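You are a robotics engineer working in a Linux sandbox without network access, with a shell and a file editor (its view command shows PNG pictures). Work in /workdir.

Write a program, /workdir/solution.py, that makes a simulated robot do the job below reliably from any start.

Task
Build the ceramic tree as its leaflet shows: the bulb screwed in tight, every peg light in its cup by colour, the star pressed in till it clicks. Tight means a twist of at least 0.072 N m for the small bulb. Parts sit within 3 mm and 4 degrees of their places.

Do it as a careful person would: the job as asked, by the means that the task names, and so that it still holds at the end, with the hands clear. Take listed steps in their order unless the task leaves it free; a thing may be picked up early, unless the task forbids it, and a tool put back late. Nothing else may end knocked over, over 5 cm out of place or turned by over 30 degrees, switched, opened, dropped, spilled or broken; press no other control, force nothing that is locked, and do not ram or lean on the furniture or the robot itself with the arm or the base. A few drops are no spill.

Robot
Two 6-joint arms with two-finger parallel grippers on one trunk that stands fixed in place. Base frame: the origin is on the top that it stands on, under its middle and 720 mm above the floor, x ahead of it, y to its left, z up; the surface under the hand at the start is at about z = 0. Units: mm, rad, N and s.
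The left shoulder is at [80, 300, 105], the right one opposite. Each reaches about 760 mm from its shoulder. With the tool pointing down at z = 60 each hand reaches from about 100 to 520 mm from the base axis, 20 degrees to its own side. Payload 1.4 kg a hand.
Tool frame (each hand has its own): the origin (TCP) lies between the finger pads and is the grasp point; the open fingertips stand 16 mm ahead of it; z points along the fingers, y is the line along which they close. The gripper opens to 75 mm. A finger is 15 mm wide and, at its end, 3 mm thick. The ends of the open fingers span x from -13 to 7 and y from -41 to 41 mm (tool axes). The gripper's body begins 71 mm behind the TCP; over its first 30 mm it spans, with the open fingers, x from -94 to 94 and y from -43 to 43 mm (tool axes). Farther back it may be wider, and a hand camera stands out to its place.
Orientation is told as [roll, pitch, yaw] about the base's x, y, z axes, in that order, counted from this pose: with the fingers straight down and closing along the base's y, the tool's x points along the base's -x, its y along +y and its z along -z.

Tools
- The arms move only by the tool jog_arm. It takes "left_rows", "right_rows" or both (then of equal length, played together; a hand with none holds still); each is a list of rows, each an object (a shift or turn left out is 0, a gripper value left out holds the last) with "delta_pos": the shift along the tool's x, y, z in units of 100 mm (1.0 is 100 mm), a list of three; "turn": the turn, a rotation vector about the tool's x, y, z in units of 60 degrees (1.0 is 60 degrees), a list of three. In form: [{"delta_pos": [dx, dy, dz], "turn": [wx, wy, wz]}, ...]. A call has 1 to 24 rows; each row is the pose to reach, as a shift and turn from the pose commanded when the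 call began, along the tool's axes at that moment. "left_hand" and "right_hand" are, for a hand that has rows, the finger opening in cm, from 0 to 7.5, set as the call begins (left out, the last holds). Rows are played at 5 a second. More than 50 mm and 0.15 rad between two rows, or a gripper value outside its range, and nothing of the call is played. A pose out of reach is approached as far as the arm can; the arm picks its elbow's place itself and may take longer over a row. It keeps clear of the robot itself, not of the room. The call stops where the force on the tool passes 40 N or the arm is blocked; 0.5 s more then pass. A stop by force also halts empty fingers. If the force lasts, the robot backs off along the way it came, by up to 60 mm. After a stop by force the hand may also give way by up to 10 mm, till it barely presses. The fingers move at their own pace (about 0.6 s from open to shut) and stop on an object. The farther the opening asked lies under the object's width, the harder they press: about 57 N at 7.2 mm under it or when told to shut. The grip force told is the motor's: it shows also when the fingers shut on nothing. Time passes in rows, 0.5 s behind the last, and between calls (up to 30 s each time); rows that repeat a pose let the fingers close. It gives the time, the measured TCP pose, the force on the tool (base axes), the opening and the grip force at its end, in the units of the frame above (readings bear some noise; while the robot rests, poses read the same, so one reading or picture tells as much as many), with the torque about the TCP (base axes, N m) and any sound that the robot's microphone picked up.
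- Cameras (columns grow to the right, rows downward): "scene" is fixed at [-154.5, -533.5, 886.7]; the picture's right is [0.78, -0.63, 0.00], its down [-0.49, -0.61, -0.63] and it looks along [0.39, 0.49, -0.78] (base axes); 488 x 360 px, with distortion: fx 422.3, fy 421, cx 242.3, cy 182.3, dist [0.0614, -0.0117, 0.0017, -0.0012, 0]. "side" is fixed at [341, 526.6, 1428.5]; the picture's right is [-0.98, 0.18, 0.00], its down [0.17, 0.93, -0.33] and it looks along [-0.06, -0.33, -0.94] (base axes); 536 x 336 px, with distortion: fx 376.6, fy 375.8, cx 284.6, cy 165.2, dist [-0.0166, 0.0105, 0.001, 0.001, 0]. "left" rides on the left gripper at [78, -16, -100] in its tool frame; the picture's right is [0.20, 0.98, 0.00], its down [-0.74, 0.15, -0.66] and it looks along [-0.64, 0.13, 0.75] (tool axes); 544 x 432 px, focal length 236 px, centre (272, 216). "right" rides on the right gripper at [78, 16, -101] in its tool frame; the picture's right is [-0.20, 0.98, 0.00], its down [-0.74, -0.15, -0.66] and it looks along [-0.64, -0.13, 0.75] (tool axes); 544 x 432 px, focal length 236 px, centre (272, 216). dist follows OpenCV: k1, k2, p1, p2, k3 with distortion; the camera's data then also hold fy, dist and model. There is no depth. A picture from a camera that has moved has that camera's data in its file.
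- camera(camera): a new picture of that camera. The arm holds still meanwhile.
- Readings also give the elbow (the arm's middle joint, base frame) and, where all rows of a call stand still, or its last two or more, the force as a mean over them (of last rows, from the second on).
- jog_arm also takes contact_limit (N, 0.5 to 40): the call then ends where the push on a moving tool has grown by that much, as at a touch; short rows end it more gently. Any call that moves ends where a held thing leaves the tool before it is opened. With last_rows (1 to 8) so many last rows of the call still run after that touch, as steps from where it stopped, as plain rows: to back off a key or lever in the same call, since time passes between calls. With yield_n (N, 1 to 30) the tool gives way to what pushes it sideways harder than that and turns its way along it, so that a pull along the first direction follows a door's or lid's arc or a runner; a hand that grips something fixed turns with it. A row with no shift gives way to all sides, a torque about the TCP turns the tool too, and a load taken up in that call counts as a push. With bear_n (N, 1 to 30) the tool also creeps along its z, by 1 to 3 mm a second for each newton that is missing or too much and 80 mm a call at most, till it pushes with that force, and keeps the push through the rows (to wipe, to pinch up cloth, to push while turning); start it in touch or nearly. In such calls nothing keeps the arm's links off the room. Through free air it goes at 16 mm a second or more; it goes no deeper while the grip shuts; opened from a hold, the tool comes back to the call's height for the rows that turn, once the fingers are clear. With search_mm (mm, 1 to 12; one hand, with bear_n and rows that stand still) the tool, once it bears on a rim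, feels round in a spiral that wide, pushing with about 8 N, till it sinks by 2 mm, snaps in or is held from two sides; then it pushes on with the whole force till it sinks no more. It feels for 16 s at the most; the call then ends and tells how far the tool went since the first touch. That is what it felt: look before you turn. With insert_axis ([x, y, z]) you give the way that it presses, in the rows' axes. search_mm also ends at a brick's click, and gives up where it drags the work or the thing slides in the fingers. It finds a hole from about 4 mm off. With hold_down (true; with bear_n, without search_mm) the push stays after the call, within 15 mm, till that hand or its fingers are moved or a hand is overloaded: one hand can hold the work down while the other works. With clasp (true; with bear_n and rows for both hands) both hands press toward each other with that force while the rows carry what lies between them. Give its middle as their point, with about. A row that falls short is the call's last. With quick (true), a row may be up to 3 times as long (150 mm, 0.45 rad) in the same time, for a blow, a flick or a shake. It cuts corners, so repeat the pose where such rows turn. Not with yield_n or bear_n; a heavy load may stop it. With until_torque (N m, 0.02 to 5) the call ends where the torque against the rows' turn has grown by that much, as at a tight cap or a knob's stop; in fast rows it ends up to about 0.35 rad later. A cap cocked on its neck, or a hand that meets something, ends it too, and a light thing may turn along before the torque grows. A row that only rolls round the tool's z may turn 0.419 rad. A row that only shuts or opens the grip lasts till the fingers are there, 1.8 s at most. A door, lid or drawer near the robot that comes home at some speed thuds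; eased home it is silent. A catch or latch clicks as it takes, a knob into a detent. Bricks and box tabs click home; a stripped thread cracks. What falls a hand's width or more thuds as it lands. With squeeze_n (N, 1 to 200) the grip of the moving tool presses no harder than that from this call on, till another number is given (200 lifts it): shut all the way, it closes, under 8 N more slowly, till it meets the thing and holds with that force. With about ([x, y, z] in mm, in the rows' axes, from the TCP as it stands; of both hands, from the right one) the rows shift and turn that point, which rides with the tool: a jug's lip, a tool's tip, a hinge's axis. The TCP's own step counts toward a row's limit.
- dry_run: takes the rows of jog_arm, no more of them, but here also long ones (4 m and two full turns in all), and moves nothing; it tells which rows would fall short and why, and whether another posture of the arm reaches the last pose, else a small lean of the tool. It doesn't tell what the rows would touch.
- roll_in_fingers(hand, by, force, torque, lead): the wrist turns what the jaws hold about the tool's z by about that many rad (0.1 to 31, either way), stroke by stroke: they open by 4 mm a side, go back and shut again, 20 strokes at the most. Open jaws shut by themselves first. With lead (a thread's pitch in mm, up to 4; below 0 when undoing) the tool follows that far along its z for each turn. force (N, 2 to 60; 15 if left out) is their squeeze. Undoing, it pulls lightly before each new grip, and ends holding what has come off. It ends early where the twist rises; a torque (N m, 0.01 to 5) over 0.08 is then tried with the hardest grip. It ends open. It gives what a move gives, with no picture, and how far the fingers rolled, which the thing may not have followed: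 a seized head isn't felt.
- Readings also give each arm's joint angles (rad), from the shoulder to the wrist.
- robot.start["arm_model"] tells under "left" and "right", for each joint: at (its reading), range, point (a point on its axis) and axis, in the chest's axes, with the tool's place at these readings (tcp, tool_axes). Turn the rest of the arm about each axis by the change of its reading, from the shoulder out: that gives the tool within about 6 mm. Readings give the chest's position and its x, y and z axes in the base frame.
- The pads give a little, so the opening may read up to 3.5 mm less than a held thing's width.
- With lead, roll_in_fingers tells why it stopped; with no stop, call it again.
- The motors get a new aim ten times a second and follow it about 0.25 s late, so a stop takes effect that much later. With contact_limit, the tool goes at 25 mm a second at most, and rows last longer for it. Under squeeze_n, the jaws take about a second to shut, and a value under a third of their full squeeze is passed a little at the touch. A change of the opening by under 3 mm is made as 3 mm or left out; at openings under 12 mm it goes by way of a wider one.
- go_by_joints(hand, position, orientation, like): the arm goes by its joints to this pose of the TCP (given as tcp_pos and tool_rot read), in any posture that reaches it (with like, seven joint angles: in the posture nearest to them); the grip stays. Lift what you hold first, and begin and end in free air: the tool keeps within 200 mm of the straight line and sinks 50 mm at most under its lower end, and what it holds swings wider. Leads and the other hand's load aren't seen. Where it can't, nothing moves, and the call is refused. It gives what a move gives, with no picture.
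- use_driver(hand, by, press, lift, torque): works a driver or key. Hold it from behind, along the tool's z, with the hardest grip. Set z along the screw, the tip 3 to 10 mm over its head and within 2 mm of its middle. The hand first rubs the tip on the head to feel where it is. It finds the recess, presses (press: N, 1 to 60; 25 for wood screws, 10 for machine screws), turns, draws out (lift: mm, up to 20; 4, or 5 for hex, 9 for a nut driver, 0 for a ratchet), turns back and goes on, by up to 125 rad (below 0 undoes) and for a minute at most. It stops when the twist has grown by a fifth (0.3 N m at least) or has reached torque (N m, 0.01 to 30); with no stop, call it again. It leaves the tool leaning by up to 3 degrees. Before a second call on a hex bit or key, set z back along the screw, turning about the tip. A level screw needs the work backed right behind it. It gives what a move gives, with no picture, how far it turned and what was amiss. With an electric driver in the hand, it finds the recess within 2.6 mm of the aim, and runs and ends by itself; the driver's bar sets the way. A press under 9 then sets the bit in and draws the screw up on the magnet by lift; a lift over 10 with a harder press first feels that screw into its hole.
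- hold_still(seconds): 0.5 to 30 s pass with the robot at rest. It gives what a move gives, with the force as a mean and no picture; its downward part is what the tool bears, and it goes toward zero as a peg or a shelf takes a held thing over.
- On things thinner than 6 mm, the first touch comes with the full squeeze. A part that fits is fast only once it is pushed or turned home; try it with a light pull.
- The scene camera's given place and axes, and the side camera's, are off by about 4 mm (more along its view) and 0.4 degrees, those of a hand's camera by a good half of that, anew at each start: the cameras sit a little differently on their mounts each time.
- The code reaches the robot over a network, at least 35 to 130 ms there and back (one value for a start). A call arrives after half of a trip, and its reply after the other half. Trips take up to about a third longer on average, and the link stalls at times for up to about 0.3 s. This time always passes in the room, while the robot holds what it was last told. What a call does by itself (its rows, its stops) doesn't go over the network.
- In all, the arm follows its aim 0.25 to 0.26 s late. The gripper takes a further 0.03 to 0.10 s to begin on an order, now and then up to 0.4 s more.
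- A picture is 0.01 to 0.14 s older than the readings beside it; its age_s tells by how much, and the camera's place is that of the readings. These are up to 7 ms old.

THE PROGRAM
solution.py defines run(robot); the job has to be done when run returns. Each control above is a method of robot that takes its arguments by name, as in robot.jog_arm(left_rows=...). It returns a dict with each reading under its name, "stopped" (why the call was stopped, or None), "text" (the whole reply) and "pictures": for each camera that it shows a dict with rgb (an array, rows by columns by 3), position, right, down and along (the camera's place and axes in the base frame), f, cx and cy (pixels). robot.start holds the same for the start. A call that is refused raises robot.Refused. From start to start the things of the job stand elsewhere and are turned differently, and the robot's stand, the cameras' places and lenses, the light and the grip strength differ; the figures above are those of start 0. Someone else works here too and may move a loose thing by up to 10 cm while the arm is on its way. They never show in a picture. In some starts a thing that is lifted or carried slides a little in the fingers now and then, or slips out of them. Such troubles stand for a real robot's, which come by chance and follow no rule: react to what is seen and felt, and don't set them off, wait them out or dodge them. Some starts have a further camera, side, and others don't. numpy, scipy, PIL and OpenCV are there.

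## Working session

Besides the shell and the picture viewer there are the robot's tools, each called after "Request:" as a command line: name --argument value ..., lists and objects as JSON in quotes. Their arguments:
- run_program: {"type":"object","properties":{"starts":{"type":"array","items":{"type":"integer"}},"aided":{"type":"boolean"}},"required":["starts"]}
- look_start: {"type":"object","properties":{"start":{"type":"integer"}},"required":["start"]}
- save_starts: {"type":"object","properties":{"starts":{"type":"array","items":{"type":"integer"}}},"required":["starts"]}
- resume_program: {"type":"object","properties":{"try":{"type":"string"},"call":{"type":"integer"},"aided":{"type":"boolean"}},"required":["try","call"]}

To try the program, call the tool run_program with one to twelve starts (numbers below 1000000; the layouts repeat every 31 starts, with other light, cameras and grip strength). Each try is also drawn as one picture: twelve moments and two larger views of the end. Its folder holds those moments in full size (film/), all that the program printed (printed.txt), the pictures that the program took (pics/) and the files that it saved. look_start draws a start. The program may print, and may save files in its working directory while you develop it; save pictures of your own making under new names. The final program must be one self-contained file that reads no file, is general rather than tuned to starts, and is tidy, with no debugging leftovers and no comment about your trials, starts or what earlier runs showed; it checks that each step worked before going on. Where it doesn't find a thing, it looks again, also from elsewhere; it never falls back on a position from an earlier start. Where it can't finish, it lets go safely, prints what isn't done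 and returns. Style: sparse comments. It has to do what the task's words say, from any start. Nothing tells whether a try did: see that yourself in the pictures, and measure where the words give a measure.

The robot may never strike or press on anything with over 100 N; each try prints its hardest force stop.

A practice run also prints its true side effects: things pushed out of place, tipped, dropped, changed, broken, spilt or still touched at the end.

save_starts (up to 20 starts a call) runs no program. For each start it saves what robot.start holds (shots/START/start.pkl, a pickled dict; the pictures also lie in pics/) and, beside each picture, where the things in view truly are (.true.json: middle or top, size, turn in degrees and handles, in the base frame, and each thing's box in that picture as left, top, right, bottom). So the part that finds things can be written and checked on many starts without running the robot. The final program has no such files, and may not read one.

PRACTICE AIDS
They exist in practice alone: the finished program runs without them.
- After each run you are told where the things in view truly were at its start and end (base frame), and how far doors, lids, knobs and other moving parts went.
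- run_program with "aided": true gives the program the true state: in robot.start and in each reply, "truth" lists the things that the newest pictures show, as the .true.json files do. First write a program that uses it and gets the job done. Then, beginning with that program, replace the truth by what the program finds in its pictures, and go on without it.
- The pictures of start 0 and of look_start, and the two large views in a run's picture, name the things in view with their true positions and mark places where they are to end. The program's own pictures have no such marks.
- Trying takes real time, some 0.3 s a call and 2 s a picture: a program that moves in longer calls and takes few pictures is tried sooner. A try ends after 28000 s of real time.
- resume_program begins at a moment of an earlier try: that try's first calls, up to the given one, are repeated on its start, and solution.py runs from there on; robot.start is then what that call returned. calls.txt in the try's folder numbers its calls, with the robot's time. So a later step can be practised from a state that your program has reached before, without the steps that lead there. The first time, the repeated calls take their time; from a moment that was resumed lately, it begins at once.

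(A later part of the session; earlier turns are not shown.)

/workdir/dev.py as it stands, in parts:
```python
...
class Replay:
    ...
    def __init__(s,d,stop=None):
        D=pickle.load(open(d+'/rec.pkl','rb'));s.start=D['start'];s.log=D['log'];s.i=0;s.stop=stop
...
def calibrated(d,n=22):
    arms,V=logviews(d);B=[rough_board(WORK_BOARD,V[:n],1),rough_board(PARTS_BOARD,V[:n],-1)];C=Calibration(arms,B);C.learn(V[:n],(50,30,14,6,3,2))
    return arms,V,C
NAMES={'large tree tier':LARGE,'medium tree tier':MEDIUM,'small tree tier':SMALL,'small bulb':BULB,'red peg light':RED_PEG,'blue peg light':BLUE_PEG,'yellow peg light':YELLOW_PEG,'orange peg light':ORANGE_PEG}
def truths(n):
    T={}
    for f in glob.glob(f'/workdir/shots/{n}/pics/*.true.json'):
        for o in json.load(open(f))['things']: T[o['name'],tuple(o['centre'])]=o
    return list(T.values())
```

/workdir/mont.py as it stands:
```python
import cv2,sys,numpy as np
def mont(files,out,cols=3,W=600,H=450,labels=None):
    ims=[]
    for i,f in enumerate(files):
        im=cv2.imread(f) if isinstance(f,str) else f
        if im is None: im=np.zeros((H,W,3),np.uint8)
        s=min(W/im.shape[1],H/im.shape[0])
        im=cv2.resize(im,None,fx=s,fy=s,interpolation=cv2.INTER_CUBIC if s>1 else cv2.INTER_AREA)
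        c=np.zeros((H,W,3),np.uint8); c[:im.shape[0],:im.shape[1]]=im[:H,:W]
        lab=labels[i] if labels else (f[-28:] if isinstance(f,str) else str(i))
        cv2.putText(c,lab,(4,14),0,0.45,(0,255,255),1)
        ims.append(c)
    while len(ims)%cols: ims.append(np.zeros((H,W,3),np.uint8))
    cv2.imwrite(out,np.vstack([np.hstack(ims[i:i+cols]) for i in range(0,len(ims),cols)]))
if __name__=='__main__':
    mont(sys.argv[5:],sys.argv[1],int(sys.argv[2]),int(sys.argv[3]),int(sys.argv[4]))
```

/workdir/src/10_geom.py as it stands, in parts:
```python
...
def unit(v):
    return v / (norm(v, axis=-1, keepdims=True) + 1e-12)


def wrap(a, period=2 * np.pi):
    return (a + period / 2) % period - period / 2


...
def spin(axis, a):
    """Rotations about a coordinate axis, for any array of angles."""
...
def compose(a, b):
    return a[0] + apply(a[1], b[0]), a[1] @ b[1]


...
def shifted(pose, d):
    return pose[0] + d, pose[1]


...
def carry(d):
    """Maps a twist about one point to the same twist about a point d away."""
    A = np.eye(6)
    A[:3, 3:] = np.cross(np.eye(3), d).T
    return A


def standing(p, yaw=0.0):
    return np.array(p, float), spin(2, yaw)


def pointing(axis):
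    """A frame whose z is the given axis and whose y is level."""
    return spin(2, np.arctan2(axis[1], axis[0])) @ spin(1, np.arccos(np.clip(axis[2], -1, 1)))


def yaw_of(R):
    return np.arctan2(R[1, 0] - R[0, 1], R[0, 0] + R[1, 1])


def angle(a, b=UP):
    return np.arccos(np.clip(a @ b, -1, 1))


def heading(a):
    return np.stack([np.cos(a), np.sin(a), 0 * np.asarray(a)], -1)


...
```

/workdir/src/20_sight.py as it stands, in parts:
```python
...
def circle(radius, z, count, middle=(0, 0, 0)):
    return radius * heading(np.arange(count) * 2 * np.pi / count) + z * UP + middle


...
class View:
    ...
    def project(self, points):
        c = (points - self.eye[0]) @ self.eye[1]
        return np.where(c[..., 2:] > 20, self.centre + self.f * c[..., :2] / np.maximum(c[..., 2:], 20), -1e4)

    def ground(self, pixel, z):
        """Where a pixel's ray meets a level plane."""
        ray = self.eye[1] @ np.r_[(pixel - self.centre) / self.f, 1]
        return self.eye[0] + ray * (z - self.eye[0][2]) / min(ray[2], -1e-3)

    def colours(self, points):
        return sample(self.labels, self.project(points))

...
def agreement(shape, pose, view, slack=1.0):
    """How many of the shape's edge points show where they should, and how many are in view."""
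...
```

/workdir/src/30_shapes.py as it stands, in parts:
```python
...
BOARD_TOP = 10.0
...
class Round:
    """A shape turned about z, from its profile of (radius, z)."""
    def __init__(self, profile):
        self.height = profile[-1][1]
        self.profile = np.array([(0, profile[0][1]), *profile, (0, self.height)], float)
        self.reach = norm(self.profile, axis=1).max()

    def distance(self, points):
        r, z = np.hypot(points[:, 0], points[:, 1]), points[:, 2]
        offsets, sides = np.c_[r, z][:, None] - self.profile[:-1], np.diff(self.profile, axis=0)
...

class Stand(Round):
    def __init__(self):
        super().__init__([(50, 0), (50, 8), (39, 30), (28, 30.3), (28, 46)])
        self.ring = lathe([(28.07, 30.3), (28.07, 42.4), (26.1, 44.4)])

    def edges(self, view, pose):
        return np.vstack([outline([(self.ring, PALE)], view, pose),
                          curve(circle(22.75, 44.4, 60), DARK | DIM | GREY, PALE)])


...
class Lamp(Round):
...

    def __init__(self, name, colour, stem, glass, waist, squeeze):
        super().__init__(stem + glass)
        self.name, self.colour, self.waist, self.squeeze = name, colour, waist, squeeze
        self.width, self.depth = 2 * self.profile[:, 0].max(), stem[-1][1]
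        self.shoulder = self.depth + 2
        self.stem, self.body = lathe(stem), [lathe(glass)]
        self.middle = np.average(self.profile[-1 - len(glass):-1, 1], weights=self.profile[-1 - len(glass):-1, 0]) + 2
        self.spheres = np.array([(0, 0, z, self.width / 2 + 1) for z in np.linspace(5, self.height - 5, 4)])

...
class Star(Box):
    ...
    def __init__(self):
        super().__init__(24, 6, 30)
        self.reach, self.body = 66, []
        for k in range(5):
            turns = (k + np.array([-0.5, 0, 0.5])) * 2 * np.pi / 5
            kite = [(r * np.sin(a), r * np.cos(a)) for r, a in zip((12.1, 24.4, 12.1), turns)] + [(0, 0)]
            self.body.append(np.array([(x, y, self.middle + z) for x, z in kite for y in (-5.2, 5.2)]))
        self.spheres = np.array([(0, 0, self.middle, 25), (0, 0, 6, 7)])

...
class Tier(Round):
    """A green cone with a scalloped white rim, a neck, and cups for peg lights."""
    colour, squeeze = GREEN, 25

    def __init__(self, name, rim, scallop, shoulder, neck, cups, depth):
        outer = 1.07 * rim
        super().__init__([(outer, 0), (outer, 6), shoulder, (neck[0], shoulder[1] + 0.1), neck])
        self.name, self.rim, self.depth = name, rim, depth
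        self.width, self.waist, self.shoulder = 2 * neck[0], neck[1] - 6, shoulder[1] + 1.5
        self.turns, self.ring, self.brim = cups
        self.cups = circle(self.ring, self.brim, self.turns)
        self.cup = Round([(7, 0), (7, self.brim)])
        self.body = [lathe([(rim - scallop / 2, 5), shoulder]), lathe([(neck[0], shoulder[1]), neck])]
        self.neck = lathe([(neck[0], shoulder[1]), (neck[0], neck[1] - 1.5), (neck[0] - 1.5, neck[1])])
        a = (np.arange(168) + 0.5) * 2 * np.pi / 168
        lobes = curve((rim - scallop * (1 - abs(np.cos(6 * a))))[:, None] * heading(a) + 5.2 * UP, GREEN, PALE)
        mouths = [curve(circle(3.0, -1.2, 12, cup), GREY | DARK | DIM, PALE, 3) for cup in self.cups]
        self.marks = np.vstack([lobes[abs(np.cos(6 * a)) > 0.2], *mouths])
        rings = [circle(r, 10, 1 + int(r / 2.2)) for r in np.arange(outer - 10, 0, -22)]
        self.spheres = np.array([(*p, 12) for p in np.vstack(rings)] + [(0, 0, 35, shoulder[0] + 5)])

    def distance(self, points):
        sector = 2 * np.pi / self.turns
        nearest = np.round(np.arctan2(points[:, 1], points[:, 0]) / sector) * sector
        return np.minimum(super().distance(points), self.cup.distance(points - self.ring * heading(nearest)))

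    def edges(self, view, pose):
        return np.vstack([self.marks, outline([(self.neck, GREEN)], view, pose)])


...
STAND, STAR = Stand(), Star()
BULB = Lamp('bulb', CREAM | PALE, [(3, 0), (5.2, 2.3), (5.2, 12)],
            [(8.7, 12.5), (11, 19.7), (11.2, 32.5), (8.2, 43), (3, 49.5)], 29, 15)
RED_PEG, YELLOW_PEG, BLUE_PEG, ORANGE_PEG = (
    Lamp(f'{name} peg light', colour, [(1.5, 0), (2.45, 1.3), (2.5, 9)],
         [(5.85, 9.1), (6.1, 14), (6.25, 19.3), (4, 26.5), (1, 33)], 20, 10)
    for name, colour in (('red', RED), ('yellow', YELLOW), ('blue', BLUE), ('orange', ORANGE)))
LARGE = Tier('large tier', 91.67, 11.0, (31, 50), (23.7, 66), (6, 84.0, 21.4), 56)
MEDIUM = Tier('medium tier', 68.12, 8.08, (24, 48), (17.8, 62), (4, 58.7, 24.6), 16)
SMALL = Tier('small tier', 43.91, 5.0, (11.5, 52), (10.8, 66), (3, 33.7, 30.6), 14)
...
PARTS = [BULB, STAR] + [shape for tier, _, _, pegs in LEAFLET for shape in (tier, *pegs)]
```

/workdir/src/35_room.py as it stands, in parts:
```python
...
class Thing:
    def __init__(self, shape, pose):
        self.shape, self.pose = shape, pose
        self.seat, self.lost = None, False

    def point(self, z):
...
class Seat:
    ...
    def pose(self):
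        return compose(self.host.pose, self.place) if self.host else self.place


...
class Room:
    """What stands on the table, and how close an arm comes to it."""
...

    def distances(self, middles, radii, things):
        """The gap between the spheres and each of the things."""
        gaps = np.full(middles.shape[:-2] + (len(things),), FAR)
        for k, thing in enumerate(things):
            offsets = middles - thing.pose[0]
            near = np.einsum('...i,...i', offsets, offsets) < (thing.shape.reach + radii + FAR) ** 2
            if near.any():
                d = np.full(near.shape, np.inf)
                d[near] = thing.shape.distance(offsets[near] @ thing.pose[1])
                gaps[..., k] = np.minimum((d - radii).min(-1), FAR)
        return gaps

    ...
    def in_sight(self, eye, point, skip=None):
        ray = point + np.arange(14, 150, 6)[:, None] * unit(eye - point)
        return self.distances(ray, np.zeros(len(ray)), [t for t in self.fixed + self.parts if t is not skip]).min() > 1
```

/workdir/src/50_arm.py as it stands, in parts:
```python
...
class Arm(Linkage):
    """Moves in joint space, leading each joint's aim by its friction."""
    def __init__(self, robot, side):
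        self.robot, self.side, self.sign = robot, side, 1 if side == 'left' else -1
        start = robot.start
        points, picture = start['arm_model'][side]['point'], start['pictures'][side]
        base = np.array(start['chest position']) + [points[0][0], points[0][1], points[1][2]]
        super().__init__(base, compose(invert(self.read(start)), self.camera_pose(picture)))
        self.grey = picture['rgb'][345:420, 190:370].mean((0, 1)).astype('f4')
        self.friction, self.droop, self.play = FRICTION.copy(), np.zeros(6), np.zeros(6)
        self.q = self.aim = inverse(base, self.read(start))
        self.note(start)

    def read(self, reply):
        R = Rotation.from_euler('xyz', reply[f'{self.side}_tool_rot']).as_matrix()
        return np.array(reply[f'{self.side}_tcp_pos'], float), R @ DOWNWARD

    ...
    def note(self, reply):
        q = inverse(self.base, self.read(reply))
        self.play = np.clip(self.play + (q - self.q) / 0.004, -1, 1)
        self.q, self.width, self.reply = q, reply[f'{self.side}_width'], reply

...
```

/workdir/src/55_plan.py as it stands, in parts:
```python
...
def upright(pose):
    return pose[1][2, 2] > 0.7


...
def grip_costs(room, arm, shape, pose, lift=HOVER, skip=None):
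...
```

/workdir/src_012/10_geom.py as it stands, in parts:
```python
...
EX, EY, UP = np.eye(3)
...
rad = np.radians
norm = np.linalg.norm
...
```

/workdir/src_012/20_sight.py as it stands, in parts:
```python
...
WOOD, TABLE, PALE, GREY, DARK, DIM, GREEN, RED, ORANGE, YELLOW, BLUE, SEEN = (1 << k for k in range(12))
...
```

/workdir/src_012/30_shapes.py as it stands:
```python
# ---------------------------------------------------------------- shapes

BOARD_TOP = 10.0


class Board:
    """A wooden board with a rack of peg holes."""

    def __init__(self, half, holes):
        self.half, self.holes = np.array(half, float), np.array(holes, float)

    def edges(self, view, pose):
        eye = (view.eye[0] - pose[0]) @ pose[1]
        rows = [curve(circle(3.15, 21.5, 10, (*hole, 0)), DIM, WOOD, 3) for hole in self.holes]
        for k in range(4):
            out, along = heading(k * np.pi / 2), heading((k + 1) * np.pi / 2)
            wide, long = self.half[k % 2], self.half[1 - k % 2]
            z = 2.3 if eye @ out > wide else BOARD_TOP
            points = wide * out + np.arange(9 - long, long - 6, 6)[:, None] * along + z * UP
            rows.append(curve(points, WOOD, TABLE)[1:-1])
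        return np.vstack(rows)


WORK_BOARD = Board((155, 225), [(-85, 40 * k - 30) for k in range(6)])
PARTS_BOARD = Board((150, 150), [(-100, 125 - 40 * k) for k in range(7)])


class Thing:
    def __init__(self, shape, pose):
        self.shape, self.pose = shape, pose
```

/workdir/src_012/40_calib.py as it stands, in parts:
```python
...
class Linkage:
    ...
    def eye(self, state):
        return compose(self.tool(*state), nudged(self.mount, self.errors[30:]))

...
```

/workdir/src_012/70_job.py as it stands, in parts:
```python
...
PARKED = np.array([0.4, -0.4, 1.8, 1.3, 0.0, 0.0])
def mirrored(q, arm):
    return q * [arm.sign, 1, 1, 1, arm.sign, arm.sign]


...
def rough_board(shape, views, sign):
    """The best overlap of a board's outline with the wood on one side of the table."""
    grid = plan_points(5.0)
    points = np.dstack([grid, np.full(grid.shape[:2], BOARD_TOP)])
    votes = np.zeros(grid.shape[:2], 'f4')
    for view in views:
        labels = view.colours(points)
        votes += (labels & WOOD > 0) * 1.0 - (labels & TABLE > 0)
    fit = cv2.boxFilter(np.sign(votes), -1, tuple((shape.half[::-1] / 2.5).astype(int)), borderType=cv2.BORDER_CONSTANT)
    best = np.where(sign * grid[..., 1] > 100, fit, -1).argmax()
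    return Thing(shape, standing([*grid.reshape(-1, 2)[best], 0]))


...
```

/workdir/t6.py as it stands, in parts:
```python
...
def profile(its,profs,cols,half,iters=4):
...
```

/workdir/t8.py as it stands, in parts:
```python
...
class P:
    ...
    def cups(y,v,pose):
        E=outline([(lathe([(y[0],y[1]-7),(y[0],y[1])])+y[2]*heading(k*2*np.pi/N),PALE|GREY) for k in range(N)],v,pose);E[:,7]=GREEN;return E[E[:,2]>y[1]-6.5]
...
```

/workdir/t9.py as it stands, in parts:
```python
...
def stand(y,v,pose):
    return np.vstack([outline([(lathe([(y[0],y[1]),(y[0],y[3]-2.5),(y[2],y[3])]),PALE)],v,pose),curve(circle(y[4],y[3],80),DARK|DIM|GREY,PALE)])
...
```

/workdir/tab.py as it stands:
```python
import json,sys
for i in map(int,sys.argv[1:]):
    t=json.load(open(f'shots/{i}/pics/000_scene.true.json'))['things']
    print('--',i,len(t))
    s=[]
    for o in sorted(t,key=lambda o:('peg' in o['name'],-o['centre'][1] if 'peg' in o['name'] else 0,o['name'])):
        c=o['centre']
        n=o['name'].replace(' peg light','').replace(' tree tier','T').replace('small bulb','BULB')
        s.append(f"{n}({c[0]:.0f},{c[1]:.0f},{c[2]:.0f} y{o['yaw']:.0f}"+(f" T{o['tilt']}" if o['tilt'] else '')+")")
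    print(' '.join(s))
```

```bash
cd /workdir && wc -l src/*.py && tail -8 dev.py && python3 - <<'E'
from dev import *
for n in range(31):
    T=truths(n)
    print(n,sum('peg' in o['name'] for o in T),[(o['name'].replace('tree ','')[:5],*[int(c) for c in o['centre'][:2]],int(o['yaw'])) for o in T if any(k in o['name'] for k in('board','stand','star','leaf'))])
E
```

```text
  170 src/10_geom.py
  148 src/20_sight.py
  176 src/30_shapes.py
   99 src/35_room.py
  103 src/40_calib.py
   97 src/50_arm.py
  108 src/55_plan.py
   49 src/70_job.py
  950 total
    arms,V=logviews(d);B=[rough_board(WORK_BOARD,V[:n],1),rough_board(PARTS_BOARD,V[:n],-1)];C=Calibration(arms,B);C.learn(V[:n],(50,30,14,6,3,2))
    return arms,V,C
NAMES={'large tree tier':LARGE,'medium tree tier':MEDIUM,'small tree tier':SMALL,'small bulb':BULB,'red peg light':RED_PEG,'blue peg light':BLUE_PEG,'yellow peg light':YELLOW_PEG,'orange peg light':ORANGE_PEG}
def truths(n):
    T={}
    for f in glob.glob(f'/workdir/shots/{n}/pics/*.true.json'):
        for o in json.load(open(f))['things']: T[o['name'],tuple(o['centre'])]=o
    return list(T.values())
0 12 []
1 11 [('yello', 435, -410, -90)]
2 12 []
3 12 []
4 13 []
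5 12 []
6 9 [('yello', 435, -410, -90), ('work ', 355, 245, -90), ('parts', 375, -340, -90)]
7 10 [('yello', 422, -423, -90), ('work ', 355, 245, -90)]
8 9 [('yello', 435, -410, -90), ('parts', 375, -340, -90), ('work ', 355, 245, -90)]
9 13 []
10 10 [('yello', 432, -329, -90), ('parts', 372, -259, -90)]
11 12 []
12 13 []
13 10 [('yello', 433, -352, -88), ('work ', 355, 295, -90)]
14 5 [('yello', 376, -360, -92), ('parts', 318, -288, -92), ('work ', 305, 295, -90), ('stand', 245, 137, -90), ('leafl', 590, 60, -90)]
15 8 [('yello', 435, -410, -90), ('work ', 355, 245, -90), ('parts', 375, -340, -90), ('stand', 295, 87, -90)]
16 8 [('yello', 383, -401, -89), ('parts', 321, -332, -89), ('work ', 305, 245, -90), ('stand', 245, 87, -90)]
17 12 []
18 7 [('yello', 420, -346, -94), ('work ', 355, 295, -90), ('parts', 366, -272, -94), ('stand', 295, 137, -90), ('leafl', 640, 89, -89)]
19 6 [('yello', 430, -423, -87), ('work ', 355, 245, -90), ('parts', 367, -356, -87), ('stand', 295, 87, -90), ('leafl', 647, 13, -90)]
20 8 [('yello', 435, -410, -90), ('work ', 355, 245, -90), ('parts', 375, -340, -90), ('stand', 295, 87, -90)]
21 13 []
22 2 [('yello', 435, -410, -90), ('work ', 355, 245, -90), ('parts', 375, -340, -90), ('stand', 295, 87, -90), ('leafl', 639, -32, -91)]
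23 13 []
24 4 [('yello', 435, -410, -90), ('work ', 355, 245, -90), ('parts', 375, -340, -90), ('stand', 295, 87, -90), ('leafl', 640, 10, -90)]
25 12 []
26 11 [('yello', 385, -410, -90)]
27 13 []
28 11 [('yello', 435, -410, -90)]
29 12 []
30 5 [('yello', 435, -410, -90), ('parts', 375, -340, -90), ('work ', 355, 245, -90), ('stand', 295, 87, -90), ('leafl', 644, 22, -89)]
```

```bash
cd /workdir && cat >> dev.py <<'E'
def nominal(wx=355,wy=245,pb=(375,-340,0)):
    R=Replay('/workdir/runs/012_start3');arms=[Arm(R,h) for h in('left','right')]
    for a in arms: a.q=mirrored(PARKED,a)
    return arms,Room(arms,[Thing(WORK_BOARD,standing([wx,wy,0])),Thing(PARTS_BOARD,standing([pb[0],pb[1],0],pb[2]))])
def showc(c): return ''.join('.' if not np.isfinite(x) else str(int(x)) if x<10 else '#' for x in c)
E
cat > t12.py <<'E'
from dev import *
def both(room,shape,pose,lift=HOVER): return '  '.join(showc(grip_costs(room,a,shape,pose,lift).min(0)[::-1]) for a in room.arms)
print(' '*14,'+90         0         -90')
for wx,wy in((355,245),(305,345),(305,245)):
    arms,room=nominal(wx,wy);print('board',wx,wy);t0=time.time()
    host=room.stand
    p=compose(host.pose,standing([0,0,34]));print('bulb'.ljust(14),both(room,BULB,p));room.parts.append(Thing(BULB,p))
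    for tier,h,yaw,pegs in LEAFLET:
        p=compose(host.pose,standing([0,0,h],rad(yaw)));print(tier.name.ljust(14),both(room,tier,p,tier.depth+14));host=Thing(tier,p);room.parts.append(host)
        P=[compose(p,standing(c-9*UP)) for c in tier.cups]
        for k,pp in enumerate(P):
            n=len(room.parts);room.parts+=[Thing(RED_PEG,x) for x in P if x is not pp]
            print(f' cup {np.degrees(np.arctan2(*(pp[0]-p[0])[1::-1])):.0f}'.ljust(14),both(room,RED_PEG,pp));del room.parts[n:]
        room.parts+=[Thing(RED_PEG,x) for x in P]
    p=compose(host.pose,standing([0,0,54],rad(-90+90*0)));print('star'.ljust(14),both(room,STAR,compose(room.stand.pose,standing([0,0,182],rad(90)))))
    room.parts=[]
    for k in(0,2,5,6,9,12): print(f'rack {k}'.ljust(14),both(room,RED_PEG,room.racks[k].pose()))
    for s in(BULB,STAR): print(f'holder {s.name}'.ljust(14),both(room,s,room.holders[s].pose()))
    print(time.time()-t0)
E
python3 t12.py
```

```text
               +90         0         -90
board 355 245
bulb           ....311110000000000111...  ....32111112..00000111...
large tier     ..3211111114.20000001113.  ..32111113.....000001113.
 cup -90       .......322222000111233...  ...4322211222000011112...
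 cup -30       ..........433000011334...  ...432221233..21111223...
 cup 30        ....332222211001111225...  ................011233...
 cup 90        ....421111110001111224...  ................011233...
 cup 150       ...4322222220000011122...  ........4224..11111223...
 cup -150      .......511111111112233...  ........32222000011112...
medium tier    ..422211112..300001111123  ...3222124.....0001111123
 cup -60       .............4000112.....  .6332221223....1111222334
 cup 30        .....6533454.4111112.....  ................0112.....
 cup 120       .74433222234.100011112349  ...............31112.....
 cup -150      .....77222235422112233...  .......3224...10011112233
small tier     .52222223......1001111122  ..422224........101111122
 cup -90       ...............211223....  ....43455......5111112233
 cup 30        ...............323.......  ................31123....
 cup 150       ....4445......31111112344  .....546...........534...
star           ...42223.........41111234  .................30011122
rack 0         ......42211101111122.....  ......8555......1122.....
rack 2         .......2211101111122.....  ..................12.....
rack 5         ......32211101111122.....  .........................
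rack 6         ......4335......1112.....  ......32211101111122.....
rack 9         ...................2.....  ......42111101111122.....
rack 12        .........................  ......32211101111122.....
holder bulb    .........................  ......211000000000014....
holder star    .........................  .....3110000000001114....
8.719177484512329
board 305 345
bulb           ....311110000000000112...  ....322222.....1000111...
large tier     ..221111124..2000001122..  ..553213.........0001113.
 cup -90       .....53222110000111233...  ...4333222235400011112...
 cup -30       .........5220000011234...  ...3322223.....2112223...
 cup 30        .....4322211000011122....  .................11233...
 cup 90        ....421111111111112234...  ..................123....
 cup 150       ....76655443111124.......  ................212223...
 cup -150      ...4322111111111112234...  ...........4..10111223...
medium tier    ...32222235..20000111225.  ..763225.........01111123
 cup -60       ............51000112.....  .743322244.....3111122233
 cup 30        ........6..642111112.....  .................412.....
 cup 120       .............3111112.....  .................212.....
 cup -150      ...65433345..422222334...  ...............2111223346
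small tier     ..32233........200111226.  ...533............1111122
 cup -90       ...............322345....  .................11112223
 cup 30        ...............322458....  ...................23....
 cup 150       ...............21123.....  .........................
star           .........................  ...................011122
rack 0         .......2111111111223.....  ..................22.....
rack 2         .......2111101111223.....  .........................
rack 5         ......32211101111122.....  .........................
rack 6         ......4335......1112.....  ......32211101111122.....
rack 9         ...................2.....  ......42111101111122.....
rack 12        .........................  ......32211101111122.....
holder bulb    .........................  ......211000000000014....
holder star    .........................  .....3110000000001114....
6.99025821685791
board 305 245
bulb           ....321110000000000111...  ....321111113100000111...
large tier     ..3211111124.10000001123.  ..322111134....000001113.
 cup -90       .......432221000011233...  ...4332222221000011112...
 cup -30       .........4222000011335...  ...4322111224311112233...
 cup 30        ....332211110001111225...  ...............0011233...
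 cup 90        ....321111110001111224...  ...............0011233...
 cup 150       ...4222111220000011122...  ...........45611111223...
 cup -150      .........5210111112233...  ..........621111111222...
medium tier    ..522211123..200001111224  ...3221223.....0001111123
 cup -60       .............2000112.....  .6332221112...21111222334
 cup 30        .....433334453111113.....  ...............10112.....
 cup 120       .64333222345410001122347.  ...............11112.....
 cup -150      .......7533443222233.....  ..........35..11111223334
small tier     .63222224......1001111222  .63223334.......001111122
 cup -90       ..............5111223....  ....4333.......2111112233
 cup 30        ...............446.......  ................11123....
 cup 150       .74433335.....4111111245.  .........................
star           ....444..........20111223  .................00011122
rack 0         .......2211101111223.....  ........366....11122.....
rack 2         .......2111101111223.....  .................412.....
rack 5         ......32211101111123.....  .........................
rack 6         ......4335......1112.....  ......32211101111122.....
rack 9         ...................2.....  ......42111101111122.....
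rack 12        .........................  ......32211101111122.....
holder bulb    .........................  ......211000000000014....
holder star    .........................  .....3110000000001114....
7.966067552566528
```

```bash
cd /workdir && cat > src/45_find.py <<'E'
# ---------------------------------------------------------------- finding parts

def likeness(shape, pose, view):
    """How well a part's silhouette overlaps its colour in a picture, and the share of it in view."""
    middle = pose[0] + shape.middle * pose[1][:, 2]
    distance = norm(middle - view.eye[0])
    if distance > 520 + 3 * shape.radius or (abs(view.project(middle) - view.centre) > view.centre + 60).any():
        return 0.0, 0.0
    hulls = [view.project(pose[0] + piece @ pose[1].T) for piece in shape.body]
    corners, pad = np.vstack(hulls), int((0.4 * shape.radius + 2.5) * view.f / distance) + 1
    if abs(corners).max() > 1200:
        return 0.0, 0.0
    low = np.floor(corners.min(0)) - pad
    size = (corners.max(0) + pad + 2 - low).astype(int)
    mask = np.zeros(size[::-1], 'u1')
    for hull in hulls:
        hull = hull - 0.6 * unit(hull - hull.mean(0))
        cv2.fillConvexPoly(mask, cv2.convexHull(((hull - low) * 16).astype('i4')), 1, shift=4)
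    labels = cv2.warpAffine(view.labels, np.c_[np.eye(2), -low], size, flags=cv2.INTER_NEAREST)
    near = cv2.distanceTransform(1 - mask, cv2.DIST_L2, 3) <= pad
    seen, colour = (mask > 0) & (labels > 0), near & (labels & shape.colour > 0)
    return (seen & colour).sum() / max((seen | colour).sum(), 12), seen.sum() / max(mask.sum(), 1)


def lying(shape, middle, direction):
    R = pointing(heading(direction)) @ spin(2, np.pi / 2)
    return middle - shape.middle * R[:, 2], R


def doubt_about(shape, pose, shift, rise, tilt, turn):
    return carry(-shape.middle * pose[1][:, 2]) @ np.diag([shift, shift, rise, tilt, tilt, turn])


def blobs(shape, view):
    """The middles of patches in a part's colour and about its size."""
    mask = (view.labels & shape.colour > 0).astype('u1')
    mask = cv2.morphologyEx(mask, cv2.MORPH_OPEN, np.ones((5, 5) if shape.radius > 10 else (2, 2)))
    _, _, stats, middles = cv2.connectedComponentsWithStats(mask)
    for area, pixel in zip(stats[1:, 4], middles[1:]):
        point = view.ground(pixel, BOARD_TOP + shape.middle / 2)
        size = area * ((point - view.eye[0]) @ view.eye[1][:, 2] / view.f / shape.radius) ** 2
        if area > 14 and 0.6 < size < 14 and norm(point - view.eye[0]) < 560:
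            yield pixel


def guesses(room, shape, view, pixel):
    """The ways in which a part could rest at a pixel, as (pose, seat)."""
    found = [(seat.pose(), seat) for seat in room.stores(shape)
             if norm(view.ground(pixel, seat.pose()[0][2] + shape.middle) - seat.pose()[0] - shape.middle * UP) < 12 + shape.radius]
    for floor in (0, BOARD_TOP):
        for height in (shape.middle,) if isinstance(shape, Tier) else (shape.middle, shape.width / 2):
            middle = view.ground(pixel, floor + height)
            if room.floor(middle) != floor or not room.on_table(middle):
                continue
            if height == shape.middle:
                found.append((standing(middle - height * UP), None))
            else:
                found += [(lying(shape, middle, a), None) for a in rad(np.arange(0, 360, 20))]
    return found


def climbed(score, pose, radius):
    best = score(pose)
    for step in radius * np.array([0.4, 0.4, 0.2, 0.2, 0.1, 0.05])[:6 if radius > 20 else 3]:
        for offset in step * heading(np.arange(6) * np.pi / 3):
            if (value := score(shifted(pose, offset))) > best:
                best, pose = value, shifted(pose, offset)
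    return pose


def fit_tier(room, tier, rough, views):
    """Tries the turns of the scalloped rim, then finds which scallops bear the cups."""
    def score(pose):
        return sum(agreement(tier, pose, view)[0] for view in views)

    def cups_seen(pose):
        labels = np.array([view.colours(pose[0] + tier.lips @ pose[1].T) for view in views])
        return np.sum(labels & GREEN == 0) - np.sum(labels == 0) - np.sum(labels & GREEN > 0)

    foot = rough[0] * [1, 1, 0] + max(room.floor(p) for p in circle(tier.rim / 2, 0, 8, rough[0])) * UP
    level = len({room.floor(p) for p in circle(tier.rim, 0, 12, foot)}) == 1
    doubt = np.diag([8, 8, 0.3, 0.004, 0.004, 0.15] if level else [8, 8, 2.5, 0.07, 0.07, 0.15])
    pose = max((fit(tier, standing(foot, a), views, doubt, (16, 9, 5, 3)) for a in rad([0, 10, 20])), key=score)
    pose = max(((pose[0], pose[1] @ spin(2, k * np.pi / 6)) for k in range(12 // tier.turns)), key=cups_seen)
    return fit(tier, pose, views, doubt, (3, 2))


def credit(room, shape, pose, views, skip=None):
    """How well a part shows at a pose, in the views that have it in sight; None if none has."""
    middle, values = pose[0] + shape.middle * pose[1][:, 2], []
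    for view in views:
        value, share = likeness(shape, pose, view)
        if share > (0.35 if isinstance(shape, Tier) else 0.6) and room.in_sight(view.eye[0], middle, skip):
            if isinstance(shape, Tier):
                hits, count = agreement(shape, pose, view, 1.5)
                value = min(value, hits / max(count, 30) + 0.1)
            values.append(value)
    return np.percentile(values, 60) if values else None


def find(room, shape, views):
    """Looks for the parts of one shape whose places aren't known."""
    known = [part for part in room.parts if part.shape is shape and not part.lost] + room.in_hand(shape)
    missing, candidates = PARTS.count(shape) - len(known), []
    spots = [(view, pixel) for view in views for pixel in blobs(shape, view)] if missing else []
    for view, pixel in sorted(spots, key=lambda s: norm(s[0].ground(s[1], 20) - s[0].eye[0])):
        taken = [part for part in room.parts if not part.lost] + [c[1] for c in candidates] + [room.stand]
        ray = np.array([view.ground(pixel, z) for z in np.arange(2, min(220, view.eye[0][2] - 20), 4)])
        options = guesses(room, shape, view, pixel)
        if not options or room.distances(ray, np.zeros(len(ray)), [t for t in taken if t.shape.colour & shape.colour]).min(initial=9) < 2:
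            continue
        near = sorted((v for v in views if likeness(shape, options[0][0], v)[1] > 0.3 or v is view),
                      key=lambda v: norm(v.eye[0] - options[0][0][0]))[:6]

        def score(pose):
            return sum(np.prod(likeness(shape, pose, v)) for v in near)

        options = sorted(options, key=lambda option: -score(option[0]))
        options = [o for o in options if o[1]] + [o for o in options if not o[1]][:4]
        results = []
        for pose, seat in options:
            if isinstance(shape, Tier):
                pose = fit_tier(room, shape, climbed(score, pose, shape.radius), near)
            elif not seat:
                doubt = doubt_about(shape, pose, 3, 0.4, 0.05, 0.02 if upright(pose) else 0.3)
                pose = fit(shape, climbed(score, pose, shape.radius), near, doubt, (4, 2, 2))
            results.append((score(pose) * (1.08 if seat else 1), Thing(shape, pose, seat)))
        part = max(results, key=lambda result: result[0])[1]
        middle = part.point(shape.middle)
        free = room.distances(middle[None], np.zeros(1), taken + room.fixed).min() > 2
        if free and (value := credit(room, shape, part.pose, near) or 0) > 0.5:
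            candidates.append((value + 0.02 * score(part.pose), part))
    for _, part in sorted(candidates, key=lambda c: -c[0])[:missing]:
        ghosts = [ghost for ghost in room.parts if ghost.shape is shape and ghost.lost]
        if ghosts:
            room.parts.remove(min(ghosts, key=lambda ghost: norm(ghost.pose[0] - part.pose[0])))
        room.parts.append(part)


E
python3 - <<'E'
import re
s=open('/workdir/src/30_shapes.py').read()
s=s.replace("""        self.reach = norm(self.profile, axis=1).max()

    def distance(self, points):
        r, z""","""        self.reach, self.radius = norm(self.profile, axis=1).max(), self.profile[:, 0].max()

    def distance(self, points):
        r, z""")
s=s.replace("""class Stand(Round):
    def""","""class Stand(Round):
    colour = PALE

    def""")
s=s.replace("def __init__(self, name, colour, stem, glass, waist, squeeze):","def __init__(self, name, colour, stem, glass, middle, waist, squeeze):")
s=s.replace("""        self.name, self.colour, self.waist, self.squeeze = name, colour, waist, squeeze
        self.width, self.depth = 2 * self.profile[:, 0].max(), stem[-1][1]
""","""        self.name, self.colour, self.middle, self.waist, self.squeeze = name, colour, middle, waist, squeeze
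        self.width, self.depth = 2 * self.radius, stem[-1][1]
""")
s=re.sub(r"        self.middle = np.average.*\n","",s)
s=s.replace("(3, 49.5)], 29, 15)","(3, 49.5)], 29, 29, 15)").replace("(1, 33)], 20, 10)","(1, 33)], 18.5, 20, 10)")
s=s.replace("self.reach, self.body = 66, []","self.reach, self.radius, self.body = 66, 18, []")
s=s.replace("    colour, squeeze = GREEN, 25\n","    colour, middle, squeeze = GREEN, 20, 25\n")
s=s.replace("        self.cup = Round([(7, 0), (7, self.brim)])\n","        self.cup = Round([(7, 0), (7, self.brim)])\n        self.lips = np.array([circle(5.3, -0.5, 8, cup) for cup in self.cups])\n")
open('/workdir/src/30_shapes.py','w').write(s)
s=open('/workdir/src/35_room.py').read()
s=s.replace("""    def __init__(self, shape, pose):
        self.shape, self.pose = shape, pose
        self.seat, self.lost = None, False
""","""    def __init__(self, shape, pose, seat=None):
        self.shape, self.pose, self.seat, self.lost = shape, pose, seat, False
""")
s=s.replace("""    def distances(self, middles""","""    def on_table(self, point):
        return 0 < point[0] < 680 and abs(point[1]) < 690 and self.distances(point[None], np.zeros(1), [self.leaflet])[0] > -15

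    def stores(self, shape):
        \"\"\"The empty racks or holder for a part.\"\"\"
        seats = [] if isinstance(shape, Tier) else [self.holders[shape]] if shape in self.holders else self.racks
        return [seat for seat in seats if self.filling(seat) is None]

    def filling(self, seat):
        return next((part for part in self.parts if part.seat is seat and not part.lost), None)

    def in_hand(self, shape):
        return [arm.held for arm in self.arms if arm.held and arm.held.shape is shape]

    def distances(self, middles""")
s=s.replace("""        ray = point + np.arange(14, 150, 6)[:, None] * unit(eye - point)
""","""        ray = point + np.arange(14, min(250, norm(eye - point)), 5)[:, None] * unit(eye - point)
""")
open('/workdir/src/35_room.py','w').write(s)
s=open('/workdir/src/50_arm.py').read()
s=s.replace("        self.note(start)\n\n    def read","        self.held = None  # a part, with its pose in the tool's frame\n        self.note(start)\n\n    def read")
open('/workdir/src/50_arm.py','w').write(s)
E
cat >> dev.py <<'E'
NAMES['yellow star']=STAR
def describe(p):
    c=p.point(p.shape.height/2);a=p.pose[1][:,2];t=np.degrees(angle(a))
    return f"{p.shape.name[:3]}{p.shape.name.split()[-1][:1]}({c[0]:.0f},{c[1]:.0f},{c[2]:.1f}"+(' S' if p.seat else f" T{t:.0f} y{np.degrees(np.arctan2(a[1],a[0]) if t>30 else yaw_of(p.pose[1])):.0f}")+')'
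def compare(room,n):
    T=[o for o in truths(n) if o['name'] in NAMES];D=[]
    for o in T:
        P=[p for p in room.parts if p.shape is NAMES[o['name']]]
        if not P: print('  MISSING',o['name'],o['centre']);continue
        p=min(P,key=lambda p:norm(p.point(p.shape.height/2)-o['centre']));D.append((o,p,p.point(p.shape.height/2)-o['centre']))
    A=np.array([[[1,0,-o['centre'][1]],[0,1,o['centre'][0]]] for o,_,_ in D],float);d=np.array([x[2][:2] for x in D]);ok=norm(d-np.median(d,0),axis=1)<12
    x=np.linalg.lstsq(A[ok].reshape(-1,3),d[ok].ravel(),rcond=None)[0];worst=0
    for (o,p,e),a in zip(D,A):
        e=e-np.r_[a@x,0];t=np.degrees(angle(p.pose[1][:,2]))-o['tilt']
        y=np.degrees(wrap(yaw_of(p.pose[1])-x[2]-rad(o['yaw']),2*np.pi/p.shape.turns)) if isinstance(p.shape,Tier) else 0
        if norm(e)>(2.5 if p.shape is not STAR else 4) or abs(t)>7 or abs(y)>2: print('  OFF',o['name'],o['centre'],o['tilt'],e.round(1),round(t),round(y,1))
        else: worst=max(worst,norm(e))
    print('start',n,'found',len(room.parts),'of 18; frame',(x*[1,1,1e3]).round(1),'worst',round(worst,1))
E
cat > t13.py <<'E'
from dev import *
for d in sys.argv[1:]:
    arms,V,C=calibrated(d);room=Room(arms,C.boards);t0=time.time()
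    for s in (LARGE,MEDIUM,SMALL,STAR,RED_PEG,YELLOW_PEG,BLUE_PEG,ORANGE_PEG,BULB): find(room,s,V[:22])
    print(round(time.time()-t0),' '.join(describe(p) for p in room.parts) if len(sys.argv)<4 else '');compare(room,int(d.split('start')[1])%31)
E
python3 t13.py runs/012_start3 runs/012_start7
```

```text
Traceback (most recent call last):
  File "/workdir/t13.py", line 3, in <module>
    arms,V,C=calibrated(d);room=Room(arms,C.boards);t0=time.time()
             ~~~~~~~~~~^^^
  File "/workdir/dev.py", line 59, in calibrated
    arms,V=logviews(d);B=[rough_board(WORK_BOARD,V[:n],1),rough_board(PARTS_BOARD,V[:n],-1)];C=Calibration(arms,B);C.learn(V[:n],(50,30,14,6,3,2))
                          ~~~~~~~~~~~^^^^^^^^^^^^^^^^^^^^
  File "<string>", line 1085, in rough_board
cv2.error: OpenCV(4.12.0) :-1: error: (-5:Bad argument) in function 'boxFilter'
> Overload resolution failed:
>  - Can't parse 'ksize'. Expected sequence length 2, got 3
>  - Can't parse 'ksize'. Expected sequence length 2, got 3
```

```bash
cd /workdir && sed -i 's/shape.half\[::-1\] \/ 2.5/shape.half[1::-1] \/ 2.5/' src/70_job.py && python3 t13.py runs/012_start3 runs/012_start7; python3 tab.py 3 7
```

```text
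20 lart(475,397,42.7 T0 y35) medt(405,-243,41.4 T0 y74) smat(447,-4,40.4 T9 y98) stas(440,-401,42.2 S) redl(281,294,28.5 S) redl(202,165,15.6 T3 y-0) redl(240,506,6.0 T93 y116) yell(278,-248,28.5 S) yell(245,-478,26.5 T1 y-0) yell(309,-391,26.8 T2 y-0) blul(278,-208,28.5 S) blul(282,374,28.5 S) blul(281,254,28.5 S) blul(279,-328,28.5 S) oral(281,334,28.5 S) oral(309,-423,26.4 T0 y0) oral(279,-288,28.5 S) bulb(388,-367,20.8 T92 y-95)
start 3 found 18 of 18; frame [ 8.4  0.7 -8.8] worst 1.5
19 lart(409,410,43.4 T0 y32) medt(398,-282,41.2 T0 y12) smat(389,224,43.3 T0 y9) stas(424,-422,42.2 S) redl(270,417,28.5 S) redl(229,272,26.4 T1 y-0) redl(287,178,26.3 T1 y0) yell(262,-268,28.5 S) yell(264,-468,28.5 S) yell(263,-388,28.5 S) blul(174,220,5.8 T89 y179) blul(231,-194,16.3 T0 y0) blul(263,-348,28.5 S) blul(270,377,28.5 S) oral(295,-408,26.6 T1 y-0) oral(270,337,28.5 S) oral(263,-308,28.5 S) bulb(344,-423,36.7 S)
start 7 found 18 of 18; frame [0.6 0.5 2.4] worst 1.1
-- 3 16
largeT(462,399,43 y36) mediumT(399,-239,41 y-105) BULB(383,-364,21 y-13 T94) smallT(439,-1,40 y98 T9) red(228,506,6 y28 T90) blue(270,375,29 y-90) orange(270,335,29 y-90) red(270,295,29 y-90) blue(270,255,29 y-90) red(192,166,17 y159) yellow(272,-246,29 y-89) orange(273,-286,29 y-89) blue(273,-326,29 y-89) yellow(304,-388,27 y-65) orange(304,-420,27 y-171) yellow(241,-475,27 y-106)
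-- 7 16
largeT(409,407,43 y92) mediumT(396,-283,41 y-78) BULB(342,-424,37 y-90) smallT(389,222,43 y129) tree work board(355,245,11 y-90) yellow star(422,-423,43 y-90) blue(270,375,29 y-90) red(229,270,27 y-5) blue(174,218,6 y89 T90) red(287,177,27 y142) yellow(261,-269,29 y-90) orange(261,-309,29 y-90) blue(262,-349,29 y-90) yellow(262,-389,29 y-90) orange(294,-409,27 y-130) yellow(262,-469,29 y-90)
```

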